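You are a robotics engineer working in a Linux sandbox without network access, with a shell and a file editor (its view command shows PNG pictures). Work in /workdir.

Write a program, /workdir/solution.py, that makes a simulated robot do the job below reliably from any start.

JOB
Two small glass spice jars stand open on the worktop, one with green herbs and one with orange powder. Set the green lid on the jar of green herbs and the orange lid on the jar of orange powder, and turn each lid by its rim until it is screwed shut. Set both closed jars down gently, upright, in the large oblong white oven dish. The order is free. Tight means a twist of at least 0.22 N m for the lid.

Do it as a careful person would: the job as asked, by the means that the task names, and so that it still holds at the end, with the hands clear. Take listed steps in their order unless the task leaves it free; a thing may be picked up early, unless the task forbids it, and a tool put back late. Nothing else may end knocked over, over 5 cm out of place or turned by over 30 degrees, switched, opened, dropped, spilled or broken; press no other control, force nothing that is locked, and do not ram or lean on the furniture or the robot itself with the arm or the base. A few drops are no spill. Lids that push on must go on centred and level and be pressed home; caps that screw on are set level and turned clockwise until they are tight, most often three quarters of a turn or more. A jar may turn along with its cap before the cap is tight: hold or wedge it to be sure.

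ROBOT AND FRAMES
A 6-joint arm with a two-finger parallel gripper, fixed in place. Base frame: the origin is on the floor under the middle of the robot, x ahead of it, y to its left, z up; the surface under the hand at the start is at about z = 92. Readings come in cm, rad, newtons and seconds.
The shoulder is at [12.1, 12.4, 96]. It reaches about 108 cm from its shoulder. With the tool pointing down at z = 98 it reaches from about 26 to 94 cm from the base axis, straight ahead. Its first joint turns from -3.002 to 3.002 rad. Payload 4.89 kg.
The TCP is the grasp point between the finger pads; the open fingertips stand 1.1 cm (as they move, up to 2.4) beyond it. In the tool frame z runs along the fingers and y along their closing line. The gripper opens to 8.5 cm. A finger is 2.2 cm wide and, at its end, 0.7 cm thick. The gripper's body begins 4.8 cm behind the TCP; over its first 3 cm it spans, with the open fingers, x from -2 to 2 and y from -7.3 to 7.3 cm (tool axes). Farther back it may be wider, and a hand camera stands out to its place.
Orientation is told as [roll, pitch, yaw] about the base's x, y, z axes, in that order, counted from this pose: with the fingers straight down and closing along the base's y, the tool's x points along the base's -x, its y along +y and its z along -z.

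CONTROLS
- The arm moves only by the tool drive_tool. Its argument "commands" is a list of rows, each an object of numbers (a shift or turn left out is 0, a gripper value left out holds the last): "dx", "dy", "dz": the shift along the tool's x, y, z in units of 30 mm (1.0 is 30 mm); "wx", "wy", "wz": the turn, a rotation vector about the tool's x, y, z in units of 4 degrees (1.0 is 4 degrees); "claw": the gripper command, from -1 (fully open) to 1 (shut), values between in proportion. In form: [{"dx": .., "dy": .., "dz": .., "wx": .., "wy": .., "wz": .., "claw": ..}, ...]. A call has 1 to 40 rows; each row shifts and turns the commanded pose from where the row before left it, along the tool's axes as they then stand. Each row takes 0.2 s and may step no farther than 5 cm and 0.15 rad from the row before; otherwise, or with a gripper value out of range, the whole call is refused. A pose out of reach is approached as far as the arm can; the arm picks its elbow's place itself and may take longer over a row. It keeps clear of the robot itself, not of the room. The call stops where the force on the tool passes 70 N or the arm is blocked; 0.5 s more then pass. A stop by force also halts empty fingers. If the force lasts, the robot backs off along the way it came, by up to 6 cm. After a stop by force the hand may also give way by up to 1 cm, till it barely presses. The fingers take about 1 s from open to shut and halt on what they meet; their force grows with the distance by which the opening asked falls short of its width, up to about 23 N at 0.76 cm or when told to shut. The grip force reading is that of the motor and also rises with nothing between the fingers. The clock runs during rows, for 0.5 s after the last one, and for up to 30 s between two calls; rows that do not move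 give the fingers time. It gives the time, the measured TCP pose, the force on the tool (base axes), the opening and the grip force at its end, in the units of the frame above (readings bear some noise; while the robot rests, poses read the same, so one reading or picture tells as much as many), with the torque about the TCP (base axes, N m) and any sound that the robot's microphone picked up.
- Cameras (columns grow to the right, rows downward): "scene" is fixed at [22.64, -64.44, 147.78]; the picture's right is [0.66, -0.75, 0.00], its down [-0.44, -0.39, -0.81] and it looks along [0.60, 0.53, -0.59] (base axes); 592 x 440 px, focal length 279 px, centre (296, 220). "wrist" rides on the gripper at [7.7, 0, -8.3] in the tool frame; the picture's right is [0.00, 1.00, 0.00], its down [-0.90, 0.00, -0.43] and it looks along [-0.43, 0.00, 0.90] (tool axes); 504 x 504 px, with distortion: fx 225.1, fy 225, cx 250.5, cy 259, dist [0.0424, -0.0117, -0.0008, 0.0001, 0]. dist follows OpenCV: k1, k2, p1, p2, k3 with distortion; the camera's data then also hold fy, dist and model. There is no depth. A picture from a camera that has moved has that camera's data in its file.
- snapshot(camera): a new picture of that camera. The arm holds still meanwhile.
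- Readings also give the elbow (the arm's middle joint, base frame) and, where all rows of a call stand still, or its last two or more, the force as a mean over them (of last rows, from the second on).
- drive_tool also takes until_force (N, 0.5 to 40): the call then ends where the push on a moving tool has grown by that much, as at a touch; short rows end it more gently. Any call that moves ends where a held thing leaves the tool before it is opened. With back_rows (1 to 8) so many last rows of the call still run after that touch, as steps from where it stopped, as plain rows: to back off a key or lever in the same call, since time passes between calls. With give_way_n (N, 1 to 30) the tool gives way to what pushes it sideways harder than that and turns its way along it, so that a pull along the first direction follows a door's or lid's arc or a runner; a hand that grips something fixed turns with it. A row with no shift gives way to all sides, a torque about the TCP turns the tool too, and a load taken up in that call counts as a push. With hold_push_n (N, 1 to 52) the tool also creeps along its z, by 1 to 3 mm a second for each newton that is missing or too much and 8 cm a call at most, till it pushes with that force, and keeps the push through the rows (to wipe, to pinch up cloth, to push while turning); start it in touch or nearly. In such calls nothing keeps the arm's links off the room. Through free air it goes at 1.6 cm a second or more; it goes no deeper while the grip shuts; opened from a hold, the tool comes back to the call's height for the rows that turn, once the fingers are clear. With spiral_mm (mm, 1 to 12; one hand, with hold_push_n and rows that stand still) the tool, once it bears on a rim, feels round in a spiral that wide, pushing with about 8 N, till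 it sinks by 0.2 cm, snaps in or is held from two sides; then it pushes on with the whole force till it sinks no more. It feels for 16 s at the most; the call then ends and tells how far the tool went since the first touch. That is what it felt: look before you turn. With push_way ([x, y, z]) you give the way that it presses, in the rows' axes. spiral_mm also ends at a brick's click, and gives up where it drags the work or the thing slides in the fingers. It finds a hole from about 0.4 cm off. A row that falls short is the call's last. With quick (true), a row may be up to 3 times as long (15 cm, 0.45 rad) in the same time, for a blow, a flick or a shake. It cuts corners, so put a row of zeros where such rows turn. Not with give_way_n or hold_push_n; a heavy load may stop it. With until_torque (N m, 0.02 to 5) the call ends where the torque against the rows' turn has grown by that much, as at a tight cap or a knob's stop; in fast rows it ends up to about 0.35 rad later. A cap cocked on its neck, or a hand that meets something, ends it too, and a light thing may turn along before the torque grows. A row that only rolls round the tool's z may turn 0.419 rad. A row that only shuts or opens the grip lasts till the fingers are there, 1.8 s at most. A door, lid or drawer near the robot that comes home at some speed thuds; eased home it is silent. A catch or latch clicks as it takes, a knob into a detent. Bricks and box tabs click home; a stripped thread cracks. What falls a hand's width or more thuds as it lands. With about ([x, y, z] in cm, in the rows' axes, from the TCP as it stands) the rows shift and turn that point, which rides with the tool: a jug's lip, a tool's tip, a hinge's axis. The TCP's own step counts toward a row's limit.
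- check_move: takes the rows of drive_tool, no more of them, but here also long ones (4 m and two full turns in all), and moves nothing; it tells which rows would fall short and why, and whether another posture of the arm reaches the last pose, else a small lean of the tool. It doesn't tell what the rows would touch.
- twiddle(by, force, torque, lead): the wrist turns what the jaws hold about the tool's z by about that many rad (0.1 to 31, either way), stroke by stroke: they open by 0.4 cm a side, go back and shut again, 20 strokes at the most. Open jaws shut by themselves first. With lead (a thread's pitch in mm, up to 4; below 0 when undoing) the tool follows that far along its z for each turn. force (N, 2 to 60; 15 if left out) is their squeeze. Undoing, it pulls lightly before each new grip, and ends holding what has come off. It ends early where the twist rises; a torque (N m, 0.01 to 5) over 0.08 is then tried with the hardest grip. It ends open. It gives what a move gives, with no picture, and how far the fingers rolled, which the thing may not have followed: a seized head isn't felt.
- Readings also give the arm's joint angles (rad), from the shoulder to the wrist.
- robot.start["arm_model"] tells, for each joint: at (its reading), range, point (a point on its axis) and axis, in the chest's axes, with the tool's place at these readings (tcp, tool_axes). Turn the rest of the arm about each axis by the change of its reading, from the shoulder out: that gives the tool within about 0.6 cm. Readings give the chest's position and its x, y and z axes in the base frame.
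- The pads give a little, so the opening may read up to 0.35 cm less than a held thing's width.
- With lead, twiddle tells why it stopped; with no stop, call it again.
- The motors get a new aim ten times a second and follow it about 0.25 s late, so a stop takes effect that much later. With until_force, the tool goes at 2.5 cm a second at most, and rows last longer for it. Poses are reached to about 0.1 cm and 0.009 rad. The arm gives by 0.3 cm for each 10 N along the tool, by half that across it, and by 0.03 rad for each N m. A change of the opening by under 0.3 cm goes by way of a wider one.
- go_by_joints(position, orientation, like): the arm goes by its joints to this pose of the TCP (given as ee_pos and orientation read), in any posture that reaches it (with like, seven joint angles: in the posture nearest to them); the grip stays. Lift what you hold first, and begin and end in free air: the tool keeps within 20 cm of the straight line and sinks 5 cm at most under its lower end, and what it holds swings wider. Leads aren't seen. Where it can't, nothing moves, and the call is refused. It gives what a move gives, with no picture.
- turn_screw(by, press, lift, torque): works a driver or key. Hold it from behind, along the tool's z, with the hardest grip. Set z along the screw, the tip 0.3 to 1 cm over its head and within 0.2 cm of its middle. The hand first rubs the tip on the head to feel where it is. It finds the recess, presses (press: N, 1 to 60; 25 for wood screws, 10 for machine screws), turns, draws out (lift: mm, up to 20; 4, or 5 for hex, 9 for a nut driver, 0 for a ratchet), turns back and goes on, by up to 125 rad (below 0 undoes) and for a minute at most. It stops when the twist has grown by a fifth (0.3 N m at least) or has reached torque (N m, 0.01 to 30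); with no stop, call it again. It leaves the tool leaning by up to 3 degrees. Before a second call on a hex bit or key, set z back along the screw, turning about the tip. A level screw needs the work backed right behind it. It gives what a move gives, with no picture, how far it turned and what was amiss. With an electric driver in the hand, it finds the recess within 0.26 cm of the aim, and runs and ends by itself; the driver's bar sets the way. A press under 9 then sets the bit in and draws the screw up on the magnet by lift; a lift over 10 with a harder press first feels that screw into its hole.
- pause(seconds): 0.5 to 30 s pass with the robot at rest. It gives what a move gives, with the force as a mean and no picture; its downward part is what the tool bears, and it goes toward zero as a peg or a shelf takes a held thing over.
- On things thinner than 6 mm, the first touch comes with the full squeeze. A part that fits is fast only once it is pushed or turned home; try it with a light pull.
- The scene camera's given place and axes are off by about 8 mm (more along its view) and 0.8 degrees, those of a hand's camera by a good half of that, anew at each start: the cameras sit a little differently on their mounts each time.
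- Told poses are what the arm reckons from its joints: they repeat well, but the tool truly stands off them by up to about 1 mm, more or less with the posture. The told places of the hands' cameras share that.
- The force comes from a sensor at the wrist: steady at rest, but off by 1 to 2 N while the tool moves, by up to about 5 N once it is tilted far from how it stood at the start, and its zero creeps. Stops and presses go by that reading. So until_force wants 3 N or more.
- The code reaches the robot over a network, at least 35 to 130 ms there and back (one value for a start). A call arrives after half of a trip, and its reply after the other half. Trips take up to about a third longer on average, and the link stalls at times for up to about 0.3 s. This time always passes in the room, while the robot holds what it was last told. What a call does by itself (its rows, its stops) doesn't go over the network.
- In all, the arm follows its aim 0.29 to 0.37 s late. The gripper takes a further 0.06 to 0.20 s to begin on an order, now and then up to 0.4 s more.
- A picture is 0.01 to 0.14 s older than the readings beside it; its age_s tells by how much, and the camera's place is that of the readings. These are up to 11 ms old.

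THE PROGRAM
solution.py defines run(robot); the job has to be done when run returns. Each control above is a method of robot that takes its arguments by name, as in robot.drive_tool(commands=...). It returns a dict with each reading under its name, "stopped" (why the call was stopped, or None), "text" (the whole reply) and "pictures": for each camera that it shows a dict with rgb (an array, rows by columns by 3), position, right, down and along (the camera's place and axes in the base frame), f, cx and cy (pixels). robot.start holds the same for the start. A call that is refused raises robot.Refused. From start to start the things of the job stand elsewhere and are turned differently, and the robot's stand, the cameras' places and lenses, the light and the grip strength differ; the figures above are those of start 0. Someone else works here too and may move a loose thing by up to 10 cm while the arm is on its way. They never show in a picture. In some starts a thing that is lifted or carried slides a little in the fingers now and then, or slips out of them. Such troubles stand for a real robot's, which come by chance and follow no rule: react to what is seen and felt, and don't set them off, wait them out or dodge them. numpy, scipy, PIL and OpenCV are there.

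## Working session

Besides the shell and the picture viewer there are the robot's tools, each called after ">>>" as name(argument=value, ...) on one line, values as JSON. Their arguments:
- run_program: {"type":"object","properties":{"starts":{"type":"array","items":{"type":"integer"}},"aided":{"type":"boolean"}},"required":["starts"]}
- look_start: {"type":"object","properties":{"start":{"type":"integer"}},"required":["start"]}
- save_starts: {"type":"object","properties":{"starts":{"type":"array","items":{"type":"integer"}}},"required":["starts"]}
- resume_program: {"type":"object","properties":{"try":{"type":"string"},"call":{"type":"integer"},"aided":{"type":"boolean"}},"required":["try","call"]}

Start 0 reads:
time: 0.0
ee_pos: [47.15, -5.35, 126.49]
orientation: [0.0, 0.0, 0.0]
ft_force: [0.0, 0.0, 0.0]
moment: [0.0, 0.0, 0.0]
opening: 8.51
finger_force: 0.2
joint angles: [-0.457, -0.183, 0.0, 1.417, 1.234, 1.571, -0.459]
elbow: [-0.6, 3.99, 137.8]
chest position: [-0.01, 0.01, 96.01]
chest axes: [[1.0, 0.0, 0.0], [0.0, 1.0, 0.0], [0.0, 0.0, 1.0]]
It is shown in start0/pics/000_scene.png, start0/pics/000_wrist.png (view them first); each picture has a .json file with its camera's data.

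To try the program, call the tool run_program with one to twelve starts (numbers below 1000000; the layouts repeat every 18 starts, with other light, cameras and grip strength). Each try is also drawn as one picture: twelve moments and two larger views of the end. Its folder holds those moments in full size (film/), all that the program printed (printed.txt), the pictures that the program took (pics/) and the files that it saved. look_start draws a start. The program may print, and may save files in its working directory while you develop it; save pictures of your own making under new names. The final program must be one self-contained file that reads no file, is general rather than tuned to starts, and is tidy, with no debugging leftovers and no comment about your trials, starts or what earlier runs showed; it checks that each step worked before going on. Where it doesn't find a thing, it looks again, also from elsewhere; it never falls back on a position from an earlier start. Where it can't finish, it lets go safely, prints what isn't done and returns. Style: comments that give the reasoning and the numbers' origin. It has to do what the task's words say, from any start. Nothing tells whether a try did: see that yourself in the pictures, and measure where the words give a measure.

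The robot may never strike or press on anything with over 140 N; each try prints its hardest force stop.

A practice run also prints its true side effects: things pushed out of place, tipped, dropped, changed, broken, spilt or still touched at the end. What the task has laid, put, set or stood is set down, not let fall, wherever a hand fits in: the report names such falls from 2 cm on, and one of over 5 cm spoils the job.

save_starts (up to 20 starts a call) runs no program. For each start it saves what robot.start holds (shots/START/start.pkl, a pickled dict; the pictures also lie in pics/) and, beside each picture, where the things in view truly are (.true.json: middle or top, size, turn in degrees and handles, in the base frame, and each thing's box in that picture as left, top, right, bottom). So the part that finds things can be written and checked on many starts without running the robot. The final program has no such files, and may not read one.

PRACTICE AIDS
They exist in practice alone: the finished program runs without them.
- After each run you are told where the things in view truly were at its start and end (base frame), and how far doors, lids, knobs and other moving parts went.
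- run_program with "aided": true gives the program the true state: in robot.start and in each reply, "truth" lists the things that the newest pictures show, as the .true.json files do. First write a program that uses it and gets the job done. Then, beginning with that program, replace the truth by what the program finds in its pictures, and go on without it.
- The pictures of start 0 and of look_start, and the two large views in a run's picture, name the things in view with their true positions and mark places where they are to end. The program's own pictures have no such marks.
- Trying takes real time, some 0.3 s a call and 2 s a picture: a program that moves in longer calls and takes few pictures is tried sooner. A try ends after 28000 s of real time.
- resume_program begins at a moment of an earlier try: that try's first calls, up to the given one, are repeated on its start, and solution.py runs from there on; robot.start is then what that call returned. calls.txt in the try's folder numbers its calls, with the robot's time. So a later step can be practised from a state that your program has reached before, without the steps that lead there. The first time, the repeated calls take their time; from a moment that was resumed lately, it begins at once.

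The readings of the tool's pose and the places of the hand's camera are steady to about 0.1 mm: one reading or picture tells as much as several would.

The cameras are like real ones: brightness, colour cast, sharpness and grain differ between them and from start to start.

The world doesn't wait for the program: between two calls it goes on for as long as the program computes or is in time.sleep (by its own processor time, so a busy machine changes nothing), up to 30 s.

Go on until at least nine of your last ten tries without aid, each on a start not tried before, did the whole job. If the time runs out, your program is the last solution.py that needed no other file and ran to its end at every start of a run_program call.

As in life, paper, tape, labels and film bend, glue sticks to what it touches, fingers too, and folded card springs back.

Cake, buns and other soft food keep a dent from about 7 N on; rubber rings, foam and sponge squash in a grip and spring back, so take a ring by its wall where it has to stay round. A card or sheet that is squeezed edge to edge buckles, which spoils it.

```bash
cd /workdir; ls -laR . | head -50; cat start0/pics/*.json; nproc; python3 -c "import cv2, scipy, numpy; print(cv2.__version__, scipy.__version__, numpy.__version__)"
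```

```text
.:
total 16
drwxr-xr-x  4 agent agent 4096 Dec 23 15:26 .
drwxr-xr-x 22 root  root  4096 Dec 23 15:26 ..
drwxr-xr-x  2 agent agent 4096 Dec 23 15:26 pics
drwxr-xr-x  3 agent agent 4096 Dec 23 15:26 start0

./pics:
total 8
drwxr-xr-x 2 agent agent 4096 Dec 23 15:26 .
drwxr-xr-x 4 agent agent 4096 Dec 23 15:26 ..

./start0:
total 12
drwxr-xr-x 3 agent agent 4096 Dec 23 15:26 .
drwxr-xr-x 4 agent agent 4096 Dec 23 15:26 ..
drwxr-xr-x 2 agent agent 4096 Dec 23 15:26 pics

./start0/pics:
total 720
drwxr-xr-x 2 agent agent   4096 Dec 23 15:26 .
drwxr-xr-x 3 agent agent   4096 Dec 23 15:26 ..
-rw-r--r-- 1 agent agent    197 Jan  1  1970 000_scene.json
-rw-r--r-- 1 agent agent 376241 Jan  1  1970 000_scene.png
-rw-r--r-- 1 agent agent    268 Jan  1  1970 000_wrist.json
-rw-r--r-- 1 agent agent 343574 Jan  1  1970 000_wrist.png
{"position": [22.64, -64.44, 147.78], "right": [0.6612, -0.7502, 0.0], "down": [-0.4445, -0.3917, -0.8056], "along": [0.6044, 0.5326, -0.5925], "f": 279.4, "cx": 296.0, "cy": 220.0, "age_s": 0.067}{"position": [39.62, -5.34, 134.74], "right": [-0.0009, 1.0, 0.0002], "down": [0.9029, 0.0007, 0.43], "along": [0.43, 0.0005, -0.9029], "f": 225.1, "cx": 250.5, "cy": 259.0, "fy": 225.0, "dist": [0.0424, -0.0117, -0.0008, 0.0001, 0], "model": "radial", "age_s": 0.036}2
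4.12.0 1.16.1 2.3.5
```

View /workdir/start0/pics/000_scene.png

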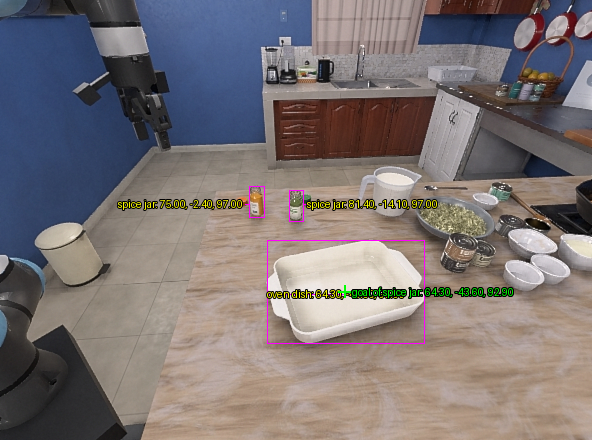

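View /workdir/start0/pics/000_wrist.png

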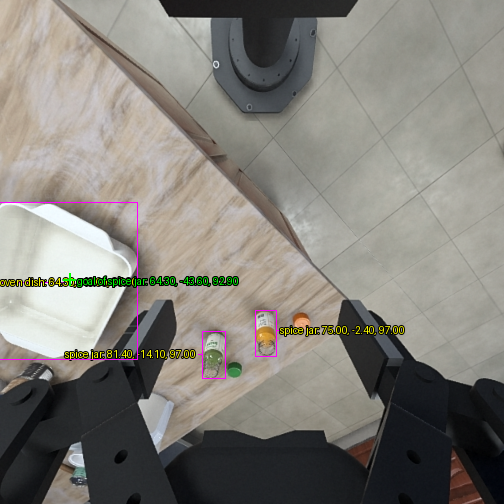

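>>> save_starts(starts=[0,1,2,3,4,5,6,7,8,9,10,11,12,13,14,15,16,17])

```text
shots/0: start.pkl, pics/000_scene.true.json, pics/000_wrist.true.json
shots/1: start.pkl, pics/000_scene.true.json, pics/000_wrist.true.json
shots/2: start.pkl, pics/000_scene.true.json, pics/000_wrist.true.json
shots/3: start.pkl, pics/000_scene.true.json, pics/000_wrist.true.json
shots/4: start.pkl, pics/000_scene.true.json, pics/000_wrist.true.json
shots/5: start.pkl, pics/000_scene.true.json, pics/000_wrist.true.json
shots/6: start.pkl, pics/000_scene.true.json, pics/000_wrist.true.json
shots/7: start.pkl, pics/000_scene.true.json, pics/000_wrist.true.json
shots/8: start.pkl, pics/000_scene.true.json, pics/000_wrist.true.json
shots/9: start.pkl, pics/000_scene.true.json, pics/000_wrist.true.json
shots/10: start.pkl, pics/000_scene.true.json, pics/000_wrist.true.json
shots/11: start.pkl, pics/000_scene.true.json, pics/000_wrist.true.json
shots/12: start.pkl, pics/000_scene.true.json, pics/000_wrist.true.json
shots/13: start.pkl, pics/000_scene.true.json, pics/000_wrist.true.json
shots/14: start.pkl, pics/000_scene.true.json, pics/000_wrist.true.json
shots/15: start.pkl, pics/000_scene.true.json, pics/000_wrist.true.json
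shots/16: start.pkl, pics/000_scene.true.json, pics/000_wrist.true.json
shots/17: start.pkl, pics/000_scene.true.json, pics/000_wrist.true.json
```

```bash
cd /workdir; ls shots/0 shots/0/pics; cat shots/0/pics/*.true.json; python3 -c "
import pickle
d=pickle.load(open('shots/0/start.pkl','rb'))
for k,v in d.items():
    if k=='pictures':
        for c,p in v.items(): print(c,{a:(b if a!='rgb' else b.shape) for a,b in p.items()})
    else: print(k,':',v)
"
```

```text
shots/0:
pics
start.pkl

shots/0/pics:
000_scene.json
000_scene.png
000_scene.true.json
000_wrist.json
000_wrist.png
000_wrist.true.json
{"time_s": 0.0, "things": [{"name": "spice jar", "centre": [81.4, -14.1, 97.0], "size": [4.3, 4.3, 10.0], "yaw": -74.0, "tilt": 0, "foot_top_z": [92.0, 102.0], "box": [289, 190, 303, 221]}, {"name": "spice jar", "centre": [75.0, -2.4, 97.0], "size": [4.3, 4.3, 10.0], "yaw": -159.0, "tilt": 0, "foot_top_z": [92.0, 102.0], "box": [249, 186, 264, 217]}, {"name": "oven dish", "centre": [64.3, -43.6, 95.0], "size": [35.0, 22.0, 6.0], "yaw": 147.0, "tilt": 0, "foot_top_z": [92.0, 98.0], "handles": [[78.3, -52.8, 97.6], [50.4, -34.4, 97.6]], "box": [267, 240, 424, 343]}]}{"time_s": 0.0, "things": [{"name": "spice jar", "centre": [81.4, -14.1, 97.0], "size": [4.3, 4.3, 10.0], "yaw": -74.0, "tilt": 0, "foot_top_z": [92.0, 102.0], "box": [202, 331, 225, 378]}, {"name": "spice jar", "centre": [75.0, -2.4, 97.0], "size": [4.3, 4.3, 10.0], "yaw": -159.0, "tilt": 0, "foot_top_z": [92.0, 102.0], "box": [255, 310, 276, 356]}, {"name": "oven dish", "centre": [64.3, -43.6, 95.0], "size": [35.0, 22.0, 6.0], "yaw": 147.0, "tilt": 0, "foot_top_z": [92.0, 98.0], "handles": [[78.3, -52.8, 97.6], [50.4, -34.4, 97.6]], "box": [-8, 202, 137, 359]}]}stopped : None
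text : time: 0.0
ee_pos: [47.15, -5.35, 126.49]
orientation: [0.0, 0.0, 0.0]
ft_force: [0.0, 0.0, 0.0]
moment: [0.0, 0.0, 0.0]
opening: 8.51
finger_force: 0.2
joint angles: [-0.457, -0.183, 0.0, 1.417, 1.234, 1.571, -0.459]
elbow: [-0.6, 3.99, 137.8]
chest position: [-0.01, 0.01, 96.01]
chest axes: [[1.0, 0.0, 0.0], [0.0, 1.0, 0.0], [0.0, 0.0, 1.0]]
time : 0.0
ee_pos : [47.15, -5.35, 126.49]
orientation : [0.0, 0.0, 0.0]
ft_force : [0.0, 0.0, 0.0]
moment : [0.0, 0.0, 0.0]
opening : 8.51
finger_force : 0.2
joint angles : [-0.457, -0.183, 0.0, 1.417, 1.234, 1.571, -0.459]
elbow : [-0.6, 3.99, 137.8]
chest position : [-0.01, 0.01, 96.01]
chest axes : [[1.0, 0.0, 0.0], [0.0, 1.0, 0.0], [0.0, 0.0, 1.0]]
scene {'position': array([ 22.64, -64.44, 147.78]), 'right': array([ 0.6612, -0.7502,  0.    ]), 'down': array([-0.4445, -0.3917, -0.8056]), 'along': array([ 0.6044,  0.5326, -0.5925]), 'f': 279.4, 'cx': 296.0, 'cy': 220.0, 'age_s': 0.067, 'rgb': (440, 592, 3)}
wrist {'position': array([ 39.62,  -5.34, 134.74]), 'right': array([-9.e-04,  1.e+00,  2.e-04]), 'down': array([9.029e-01, 7.000e-04, 4.300e-01]), 'along': array([ 4.300e-01,  5.000e-04, -9.029e-01]), 'f': 225.1, 'cx': 250.5, 'cy': 259.0, 'fy': 225.0, 'dist': array([ 0.0424, -0.0117, -0.0008,  0.0001,  0.    ]), 'model': 'radial', 'age_s': 0.036, 'rgb': (504, 504, 3)}
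arm_model : {'at': [-0.4578, -0.18239, 0.0, 1.41791, 1.23482, 1.57097, -0.45832], 'range': [[-2.96706, 2.96706], [-1.65806, 1.95477], [0.0, 0.0], [0.03491, 2.86234], [-1.15192, 4.76475], [-2.96706, 2.96706], [-3.05433, 3.05433]], 'point': [[6.0, 0.0, 0.0], [12.1, 12.38, 0.0], [12.1, 12.38, 0.0], [-0.61, 4.04, 41.79], [32.6, -12.33, 54.7], [38.21, -0.93, 54.7], [47.17, -5.35, 44.69]], 'axis': [[0.0, 0.0, 1.0], [0.4421, 0.897, 0.0], [0.0, 0.0, 0.0], [0.4421, 0.897, 0.0], [-0.4421, -0.897, 0.0], [-0.897, 0.4421, 0.0006], [-0.0007, 0.0001, -1.0]], 'slides': [False, False, False, False, False, False, False], 'tcp': [47.16, -5.35, 30.49], 'tool_axes': [[-1.0, -0.0004, 0.0007], [-0.0004, 1.0, 0.0001], [-0.0007, 0.0001, -1.0]]}
```

```bash
cd /workdir; mkdir -p dev; python3 -c "
import pickle, numpy as np, cv2
for cam,n in (('scene',6),('wrist',6)):
  for k in range(3):
    ims=[]
    for s in range(6*k,6*k+6):
        d=pickle.load(open(f'shots/{s}/start.pkl','rb'))
        im=np.ascontiguousarray(d['pictures'][cam]['rgb'][...,::-1]).copy()
        cv2.putText(im,str(s),(5,25),0,0.8,(0,255,255),2)
        ims.append(im)
    cv2.imwrite(f'dev/m_{cam}_{k}.png',np.vstack([np.hstack(ims[:3]),np.hstack(ims[3:])]))
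"
```

```text
(no output)
```

View /workdir/dev/m_scene_0.png

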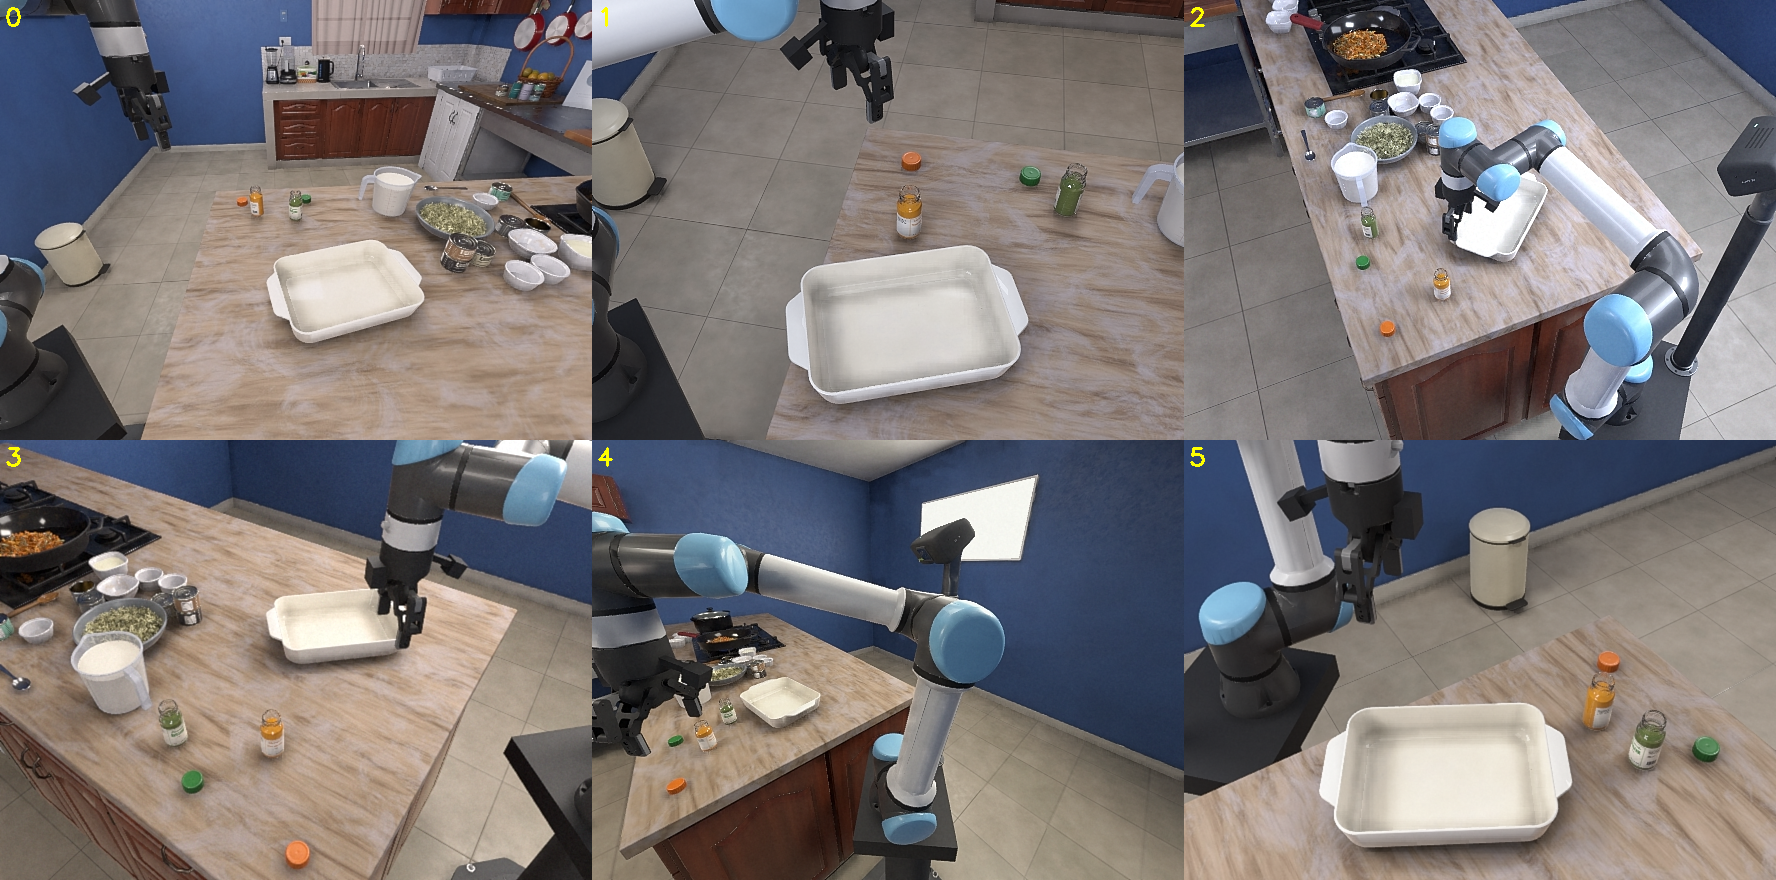

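View /workdir/dev/m_wrist_0.png

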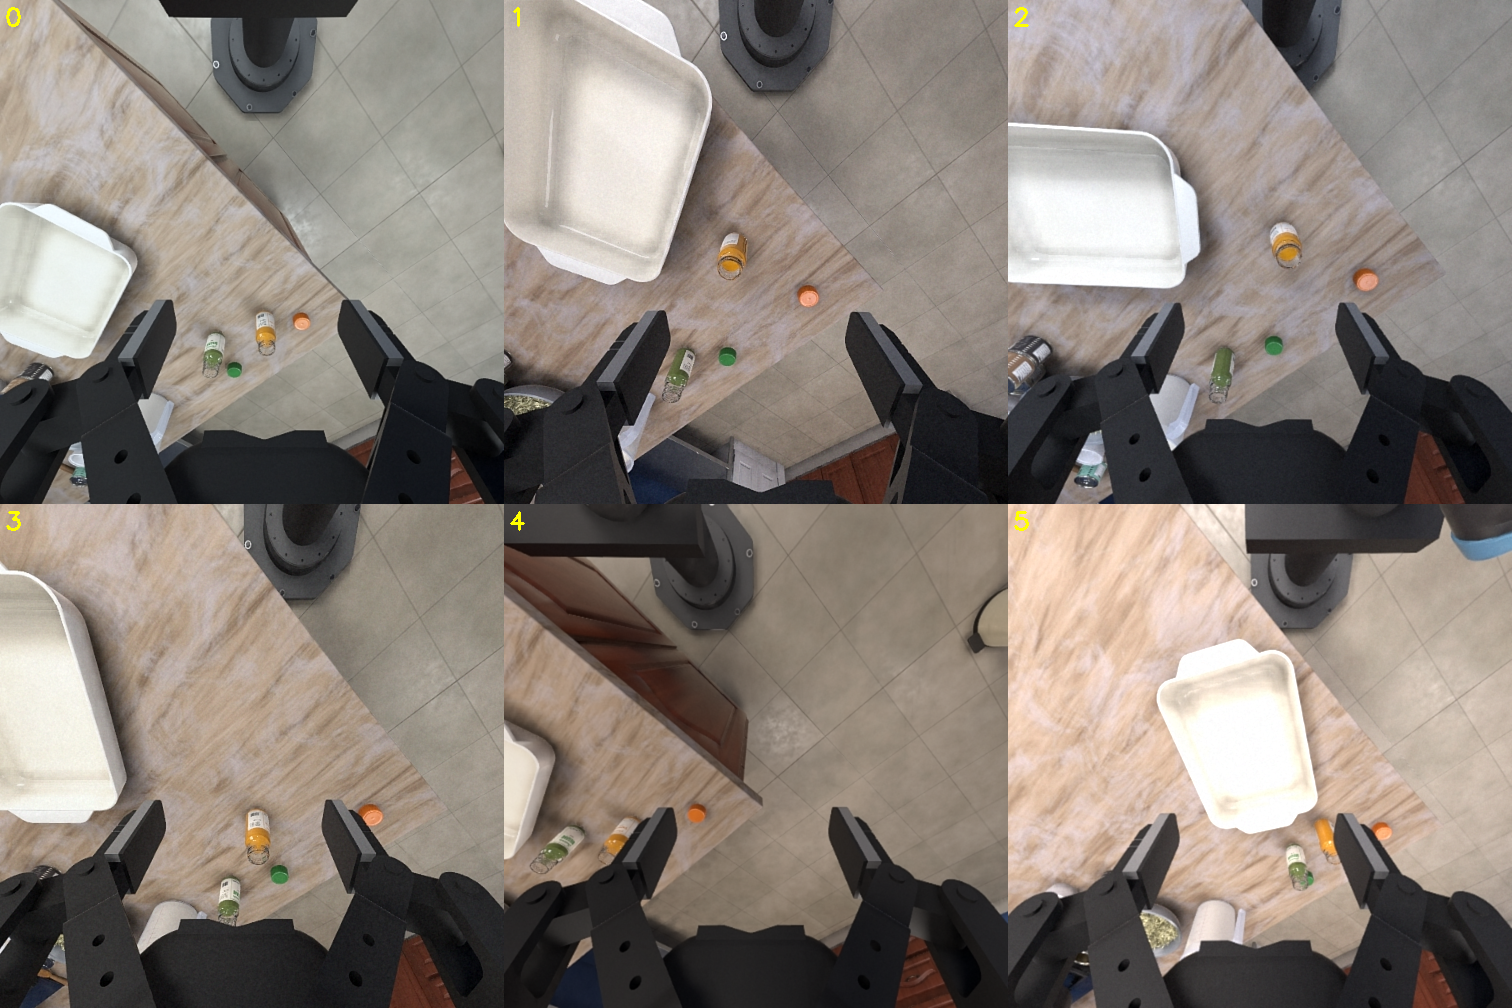

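View /workdir/dev/m_scene_1.png

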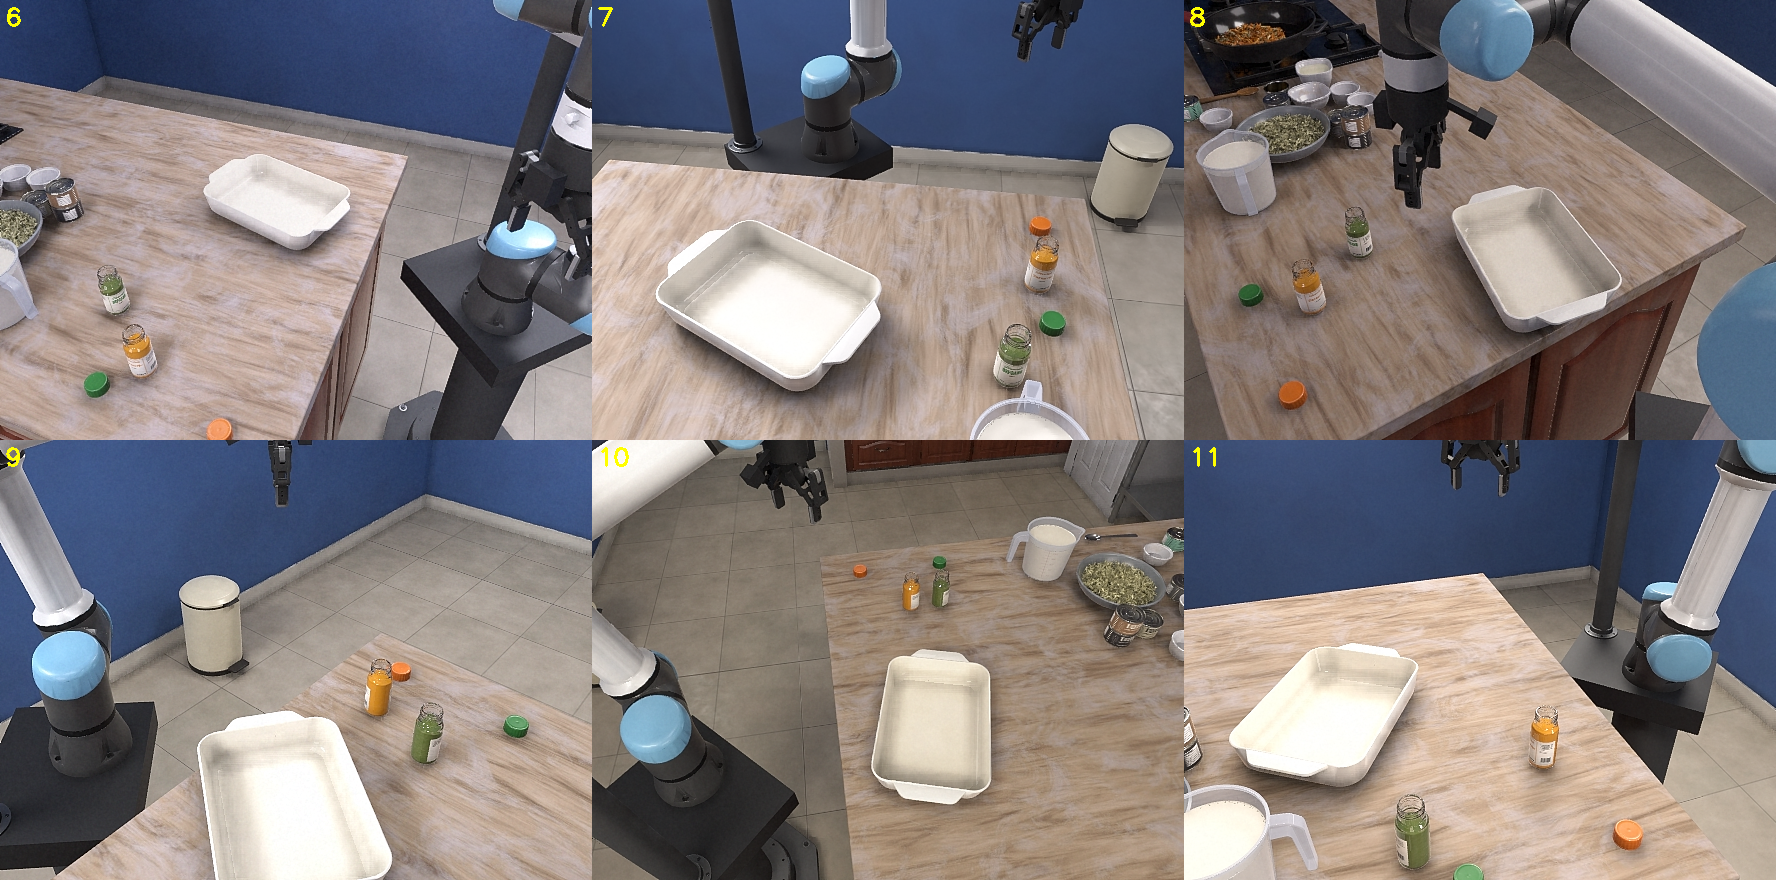

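View /workdir/dev/m_wrist_1.png

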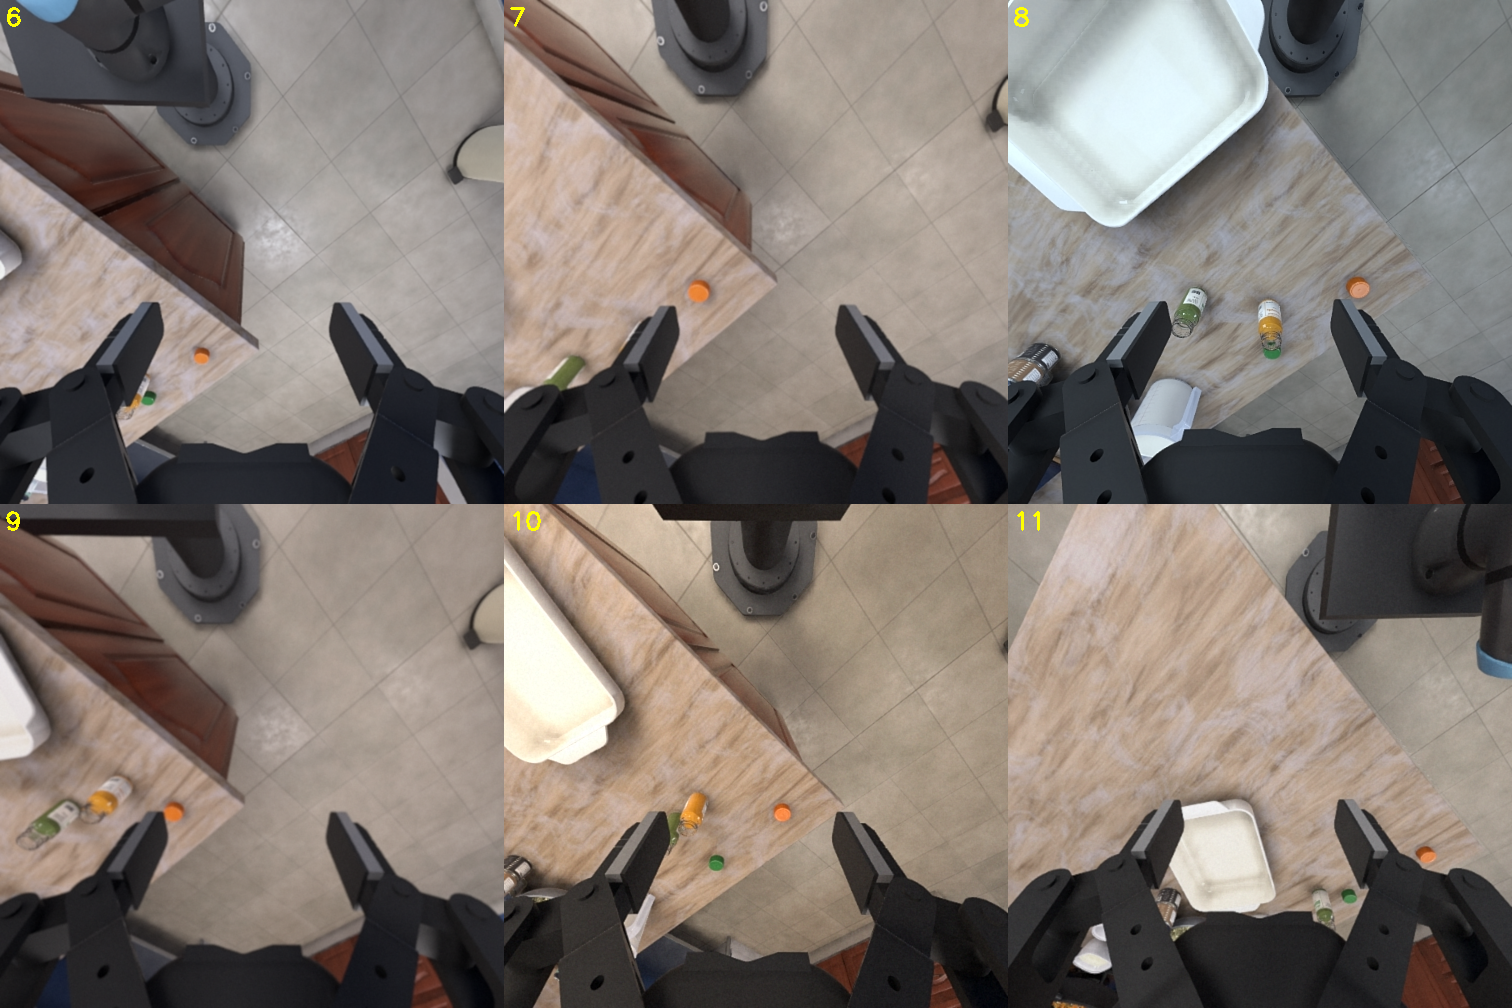

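View /workdir/dev/m_scene_2.png

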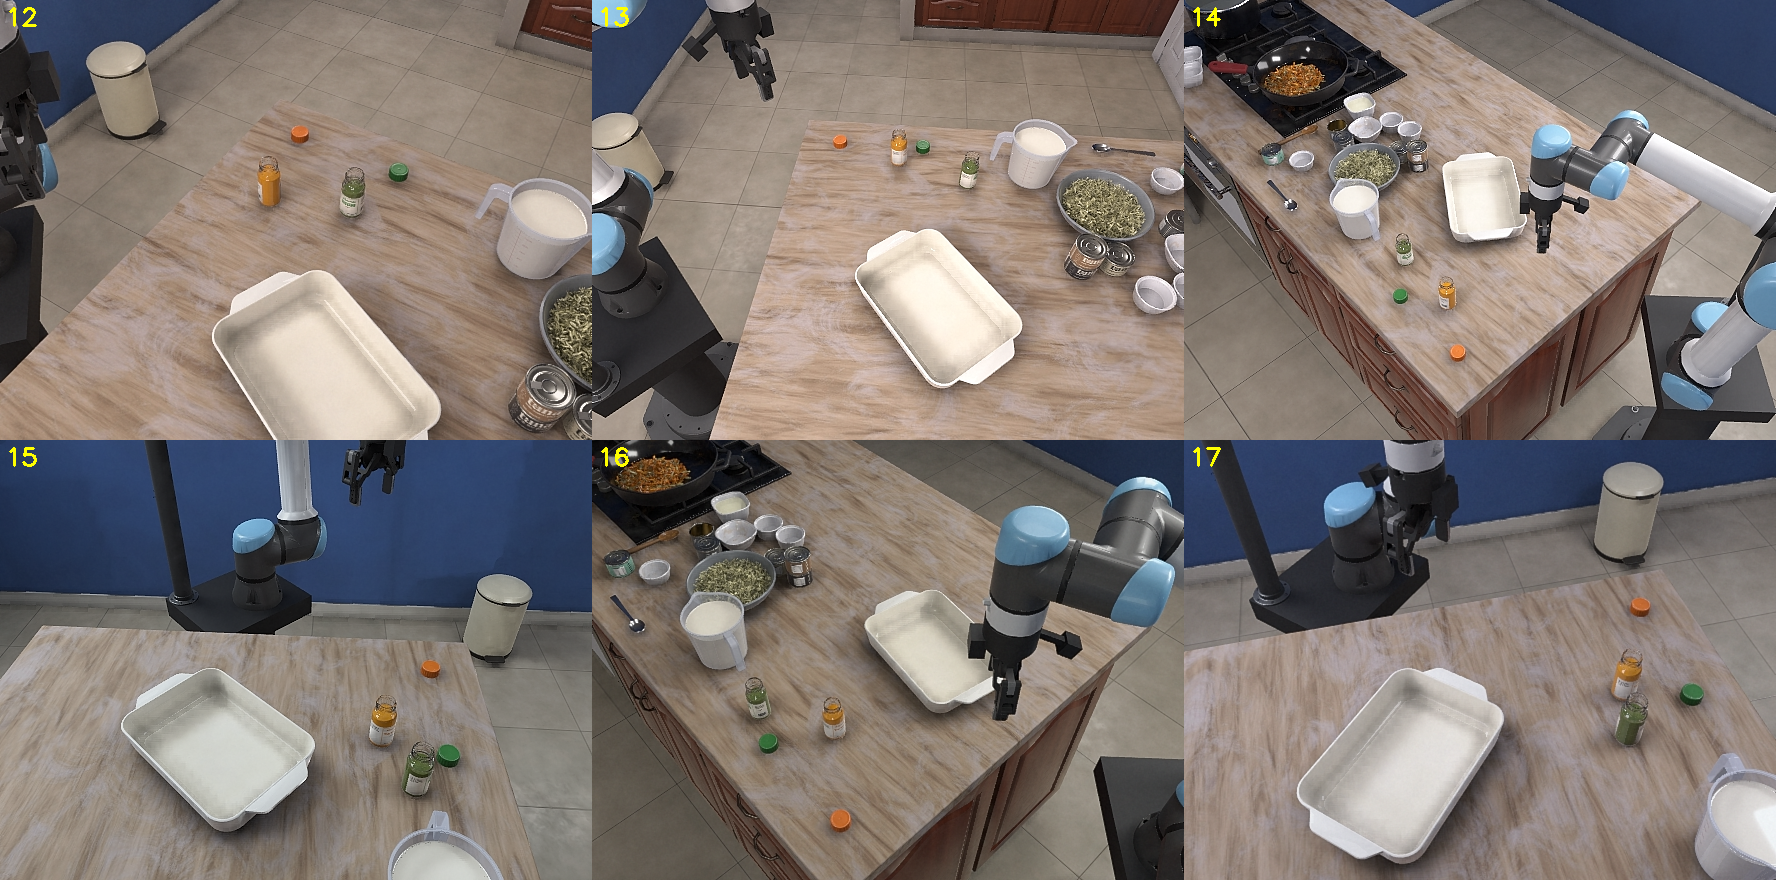

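View /workdir/dev/m_wrist_2.png

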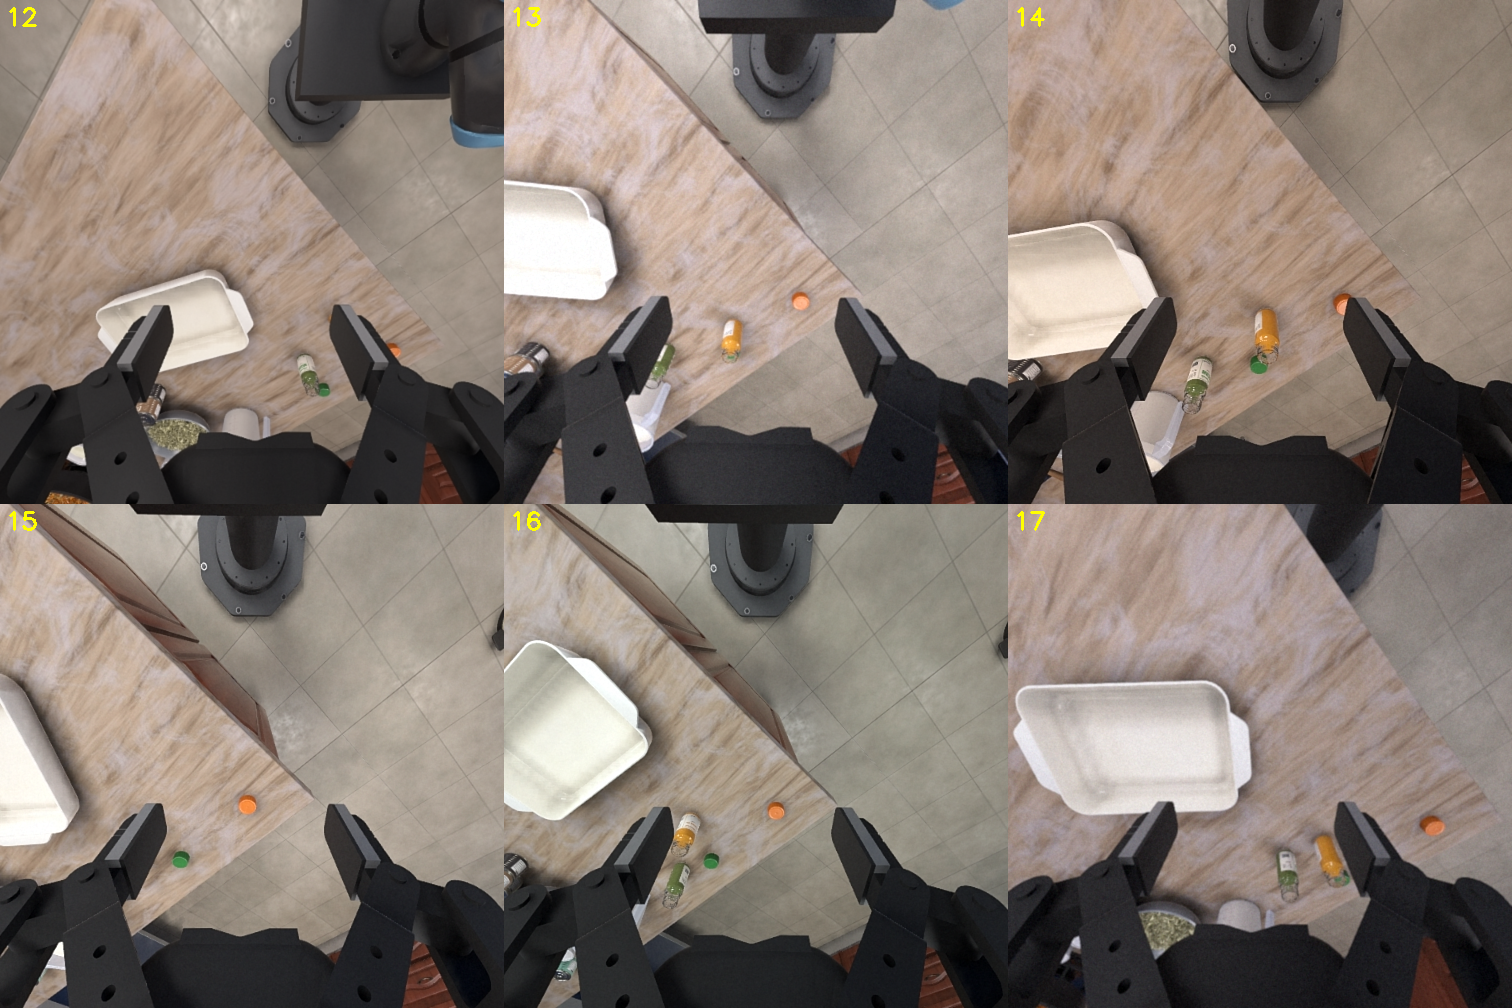

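```bash
cd /workdir; python3 -c "
import pickle, json
for s in range(18):
    d=pickle.load(open(f'shots/{s}/start.pkl','rb'))
    T={}
    for c in ('scene','wrist'):
        for t in json.load(open(f'shots/{s}/pics/000_{c}.true.json'))['things']:
            T[(t['name'],tuple(t['centre']))]=t
    print(s,d['ee_pos'],d['orientation'],d['pictures']['scene']['position'],d['chest position'])
    for t in T.values(): print('     ',t['name'],t['centre'],t['size'],t['yaw'])
"
```

```text
0 [47.15, -5.35, 126.49] [0.0, 0.0, 0.0] [ 22.64 -64.44 147.78] [-0.01, 0.01, 96.01]
      spice jar [81.4, -14.1, 97.0] [4.3, 4.3, 10.0] -74.0
      spice jar [75.0, -2.4, 97.0] [4.3, 4.3, 10.0] -159.0
      oven dish [64.3, -43.6, 95.0] [35.0, 22.0, 6.0] 147.0
1 [54.68, -7.23, 121.99] [-0.002, -0.002, 0.0] [ 21.21 -65.58 171.79] [-0.01, -0.01, 96.01]
      spice jar [88.3, -22.8, 97.0] [4.3, 4.3, 10.0] 125.0
      spice jar [61.7, -10.9, 97.0] [4.3, 4.3, 10.0] 20.0
      oven dish [49.2, -27.5, 95.0] [35.0, 22.0, 6.0] 156.0
      lid [72.1, 2.9, 92.9] [3.9, 3.9, 1.8] -45.0
      lid [88.4, -13.4, 92.9] [3.9, 3.9, 1.8] -45.0
2 [52.09, -9.21, 119.88] [0.0, 0.0, 0.0] [ 13.27  76.3  229.08] [0.01, -0.01, 96.0]
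      spice jar [84.5, -17.0, 97.0] [4.3, 4.3, 10.0] 89.0
      spice jar [56.4, -5.4, 97.0] [4.3, 4.3, 10.0] -127.0
      oven dish [52.1, -35.4, 95.0] [35.0, 22.0, 6.0] -93.0
      lid [65.0, 9.9, 92.9] [3.9, 3.9, 1.8] -45.0
      lid [81.3, -6.3, 92.9] [3.9, 3.9, 1.8] -45.0
3 [52.43, -19.92, 118.8] [0.0, 0.0, 0.003] [ 78.42  32.49 162.88] [0.01, 0.01, 96.0]
      spice jar [91.6, -24.2, 97.0] [4.3, 4.3, 10.0] -151.0
      spice jar [73.1, -18.5, 97.0] [4.3, 4.3, 10.0] -172.0
      oven dish [52.2, -51.0, 95.0] [35.0, 22.0, 6.0] -1.0
      lid [72.1, 2.9, 92.9] [3.9, 3.9, 1.8] -45.0
      lid [88.4, -13.4, 92.9] [3.9, 3.9, 1.8] -45.0
4 [41.7, 22.64, 124.47] [0.0, -0.002, 0.0] [  5.08  49.04 148.  ] [-0.01, -0.01, 96.0]
      spice jar [70.4, -18.4, 97.0] [4.3, 4.3, 10.0] -140.0
      spice jar [68.2, -5.1, 97.0] [4.3, 4.3, 10.0] -79.0
      oven dish [55.4, -29.9, 95.0] [35.0, 22.0, 6.0] -33.0
      lid [65.0, 9.9, 92.9] [3.9, 3.9, 1.8] -45.0
5 [43.32, -19.4, 125.99] [-0.001, -0.001, 0.0] [ 67.   -71.78 168.53] [-0.01, 0.0, 96.0]
      spice jar [78.8, -10.1, 97.0] [4.3, 4.3, 10.0] -63.0
      spice jar [71.1, -3.9, 97.0] [4.3, 4.3, 10.0] 119.0
      oven dish [50.7, -21.4, 95.0] [35.0, 22.0, 6.0] -165.0
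6 [32.22, 21.62, 126.58] [0.0, 0.0, 0.0] [ 76.62  50.28 166.27] [-0.02, -0.01, 96.01]
      spice jar [82.6, -22.8, 97.0] [4.3, 4.3, 10.0] -158.0
      spice jar [80.5, -6.9, 97.0] [4.3, 4.3, 10.0] 136.0
      oven dish [43.0, -38.6, 95.0] [35.0, 22.0, 6.0] -59.0
7 [53.51, 16.66, 119.76] [0.0, 0.002, 0.002] [113.13 -65.6  162.33] [-0.01, -0.0, 96.01]
      spice jar [86.8, -22.0, 97.0] [4.3, 4.3, 10.0] 44.0
      spice jar [77.6, -4.8, 97.0] [4.3, 4.3, 10.0] 47.0
      oven dish [55.9, -43.1, 95.0] [35.0, 22.0, 6.0] -160.0
      lid [68.6, 6.4, 92.9] [3.9, 3.9, 1.8] -45.0
8 [52.37, -20.02, 121.56] [0.0, 0.0, 0.002] [ 32.31  36.33 166.02] [0.0, -0.01, 96.02]
      spice jar [70.4, -32.2, 97.0] [4.3, 4.3, 10.0] 159.0
      spice jar [73.5, -17.7, 97.0] [4.3, 4.3, 10.0] -117.0
      oven dish [38.3, -35.5, 95.0] [35.0, 22.0, 6.0] 125.0
      lid [68.6, -0.7, 92.9] [3.9, 3.9, 1.8] -45.0
      lid [84.9, -16.9, 92.9] [3.9, 3.9, 1.8] -45.0
9 [43.68, 18.55, 122.66] [0.0, 0.0, 0.0] [ 39.1  -85.99 161.69] [-0.01, 0.02, 96.01]
      spice jar [64.3, -18.4, 97.0] [4.3, 4.3, 10.0] 124.0
      spice jar [58.8, -6.6, 97.0] [4.3, 4.3, 10.0] 175.0
      oven dish [41.4, -30.2, 95.0] [35.0, 22.0, 6.0] 99.0
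      lid [65.1, 2.8, 92.9] [3.9, 3.9, 1.8] -45.0
10 [47.29, -3.74, 126.92] [0.0, 0.0, 0.0] [ -3.09 -62.03 172.28] [-0.01, -0.01, 96.0]
      spice jar [74.5, -21.9, 97.0] [4.3, 4.3, 10.0] 89.0
      spice jar [69.2, -16.3, 97.0] [4.3, 4.3, 10.0] 75.0
      oven dish [40.2, -41.3, 95.0] [35.0, 22.0, 6.0] -152.0
      lid [72.1, 2.8, 92.9] [3.9, 3.9, 1.8] -45.0
11 [30.89, -35.27, 125.63] [0.0, 0.0, 0.0] [124.78   9.59 153.98] [0.0, 0.0, 95.99]
      spice jar [84.4, -18.1, 97.0] [4.3, 4.3, 10.0] -26.0
      spice jar [59.4, -9.6, 97.0] [4.3, 4.3, 10.0] 29.0
      oven dish [67.2, -44.4, 95.0] [35.0, 22.0, 6.0] -167.0
12 [34.72, -32.22, 129.55] [0.0, 0.0, 0.0] [ 50.5  -84.46 172.81] [0.0, 0.01, 95.99]
      spice jar [79.6, -16.7, 97.0] [4.3, 4.3, 10.0] -41.0
      spice jar [65.3, -9.9, 97.0] [4.3, 4.3, 10.0] 177.0
      oven dish [63.9, -49.1, 95.0] [35.0, 22.0, 6.0] 109.0
13 [45.16, -11.03, 127.68] [0.0, 0.0, 0.002] [ 19.24 -81.42 176.6 ] [-0.02, -0.01, 95.99]
      spice jar [84.6, -34.0, 97.0] [4.3, 4.3, 10.0] 24.0
      spice jar [76.6, -16.3, 97.0] [4.3, 4.3, 10.0] 33.0
      oven dish [53.2, -54.7, 95.0] [35.0, 22.0, 6.0] -95.0
      lid [68.6, -0.7, 92.9] [3.9, 3.9, 1.8] -45.0
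14 [49.61, -9.9, 119.97] [0.0, 0.0, 0.002] [ 60.14  80.01 226.07] [-0.01, -0.01, 96.01]
      spice jar [85.0, -22.3, 97.0] [4.3, 4.3, 10.0] -150.0
      spice jar [72.1, -8.5, 97.0] [4.3, 4.3, 10.0] 64.0
      oven dish [64.2, -43.8, 95.0] [35.0, 22.0, 6.0] -80.0
      lid [68.6, 6.4, 92.9] [3.9, 3.9, 1.8] -45.0
      lid [84.9, -9.9, 92.9] [3.9, 3.9, 1.8] -45.0
15 [47.43, -0.32, 124.51] [0.0, 0.0, 0.002] [108.4  -72.33 160.63] [0.02, 0.0, 96.02]
      spice jar [84.8, -26.2, 97.0] [4.3, 4.3, 10.0] 125.0
      spice jar [74.1, -22.6, 97.0] [4.3, 4.3, 10.0] 90.0
      oven dish [57.5, -47.0, 95.0] [35.0, 22.0, 6.0] 5.0
      lid [68.6, -0.7, 92.9] [3.9, 3.9, 1.8] -45.0
16 [47.33, -2.41, 127.34] [-0.002, 0.0, 0.0] [ 61.63  53.83 198.36] [-0.0, 0.0, 95.97]
      spice jar [91.5, -21.6, 97.0] [4.3, 4.3, 10.0] 110.0
      spice jar [75.2, -17.3, 97.0] [4.3, 4.3, 10.0] -129.0
      oven dish [54.4, -38.4, 95.0] [35.0, 22.0, 6.0] -54.0
      lid [72.1, 2.9, 92.9] [3.9, 3.9, 1.8] -45.0
17 [47.23, -26.0, 121.82] [0.0, 0.0, -0.002] [ 93.08 -82.01 177.55] [0.0, -0.02, 96.0]
      spice jar [82.0, -20.0, 97.0] [4.3, 4.3, 10.0] -179.0
      spice jar [77.6, -11.6, 97.0] [4.3, 4.3, 10.0] 99.0
      oven dish [54.2, -44.8, 95.0] [35.0, 22.0, 6.0] -88.0
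```

```bash
cd /workdir; cat > dev/base.py <<'EOF'
import numpy as np, cv2, pickle, time
from scipy.spatial.transform import Rotation as Rot
R0=np.diag([-1.,1,-1])
def Rof(o): return Rot.from_euler('xyz',o).as_matrix()@R0
def down(yaw): return Rof([0,0,yaw])
class Arm:
    def __init__(s,robot): s.r=robot; s.last=robot.start; s.n=0
    @property
    def p(s): return np.array(s.last['ee_pos'],float)
    @property
    def R(s): return Rof(s.last['orientation'])
    def show(s,tag):
        l=s.last
        print(tag,'t',l['time'],'p',l['ee_pos'],'o',l['orientation'],'F',l['ft_force'],'M',l['moment'],'op',l['opening'],l['finger_force'],'j6',l['joint angles'][-1],'stop',l['stopped'],'pics',list(l.get('pictures',{}) or {}))
    def rows(s,p,R,step=3.0,turn=0.12,claw=None):
        p0,Ra=s.p,s.R
        rv=Rot.from_matrix(Ra.T@R).as_rotvec()
        n=int(max(1,np.ceil(np.linalg.norm(p-p0)/step),np.ceil(np.linalg.norm(rv)/turn)))
        out=[]
        for i in range(n):
            Ri=Ra@Rot.from_rotvec(rv*i/n).as_matrix()
            d=Ri.T@(p-p0)/n/3; w=np.degrees(rv/n)/4
            r=dict(dx=d[0],dy=d[1],dz=d[2],wx=w[0],wy=w[1],wz=w[2])
            if claw is not None: r['claw']=claw
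            out.append({k:float(v) for k,v in r.items()})
        return out
    def go(s,p,R=None,step=3.0,turn=0.12,claw=None,tag='go',**kw):
        R=s.R if R is None else R
        rows=s.rows(np.array(p,float),R,step,turn,claw)
        s.drive(rows,tag,**kw)
    def drive(s,rows,tag='drive',**kw):
        t=time.time()
        s.last=s.r.drive_tool(commands=rows,**kw); s.show(tag); return s.last
    def snap(s,cam,name=None):
        r=s.r.snapshot(camera=cam)
        s.n+=1
        d=dict(r); d['pose']=(s.p,s.R)
        pickle.dump(d,open(f'snap_{name or s.n}.pkl','wb'))
        return r['pictures'][cam]
EOF
cat dev/base.py > solution.py; cat >> solution.py <<'EOF'
def run(robot):
    a=Arm(robot)
    T=robot.start['truth']; print(T)
    jars=[np.array(t['centre']) for t in T if t['name']=='spice jar']
    lids=[np.array(t['centre']) for t in T if t['name']=='lid']
    j=jars[1]; l=lids[0]
    a.go([j[0],j[1],112],down(0)); print(a.last['text']); print(a.last.keys())
    a.snap('wrist'); 
    a.go([j[0],j[1],105],down(0)); a.snap('wrist')
    a.go([j[0],j[1],105],down(1.57)); a.snap('wrist')
    a.go([j[0],j[1],112],down(0))
    a.go([l[0],l[1],112],down(0)); a.snap('wrist')
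    a.go([l[0],l[1],100],down(0)); a.snap('wrist')
    a.go([l[0],l[1],95],down(0)); a.snap('wrist')
    a.drive([{'claw':0.2}]); a.snap('wrist')
    a.drive([{'claw':0.0}]); 
    a.go([l[0],l[1],93],down(0),step=0.3,until_force=4); print(a.last['text'])
    a.go(a.p+[0,0,0.3],down(0))
    a.drive([{'claw':1}]); a.snap('wrist')
    a.go([l[0],l[1],108],down(0)); a.snap('wrist')
    a.go([j[0],j[1],108],down(0)); a.snap('wrist')
    a.go([j[0],j[1],104.5],down(0)); a.snap('wrist'); a.snap('scene')
    a.go([j[0],j[1],101],down(0),step=0.2,until_force=4); print(a.last['text']); a.snap('wrist')
EOF
```

```text
(no output)
```

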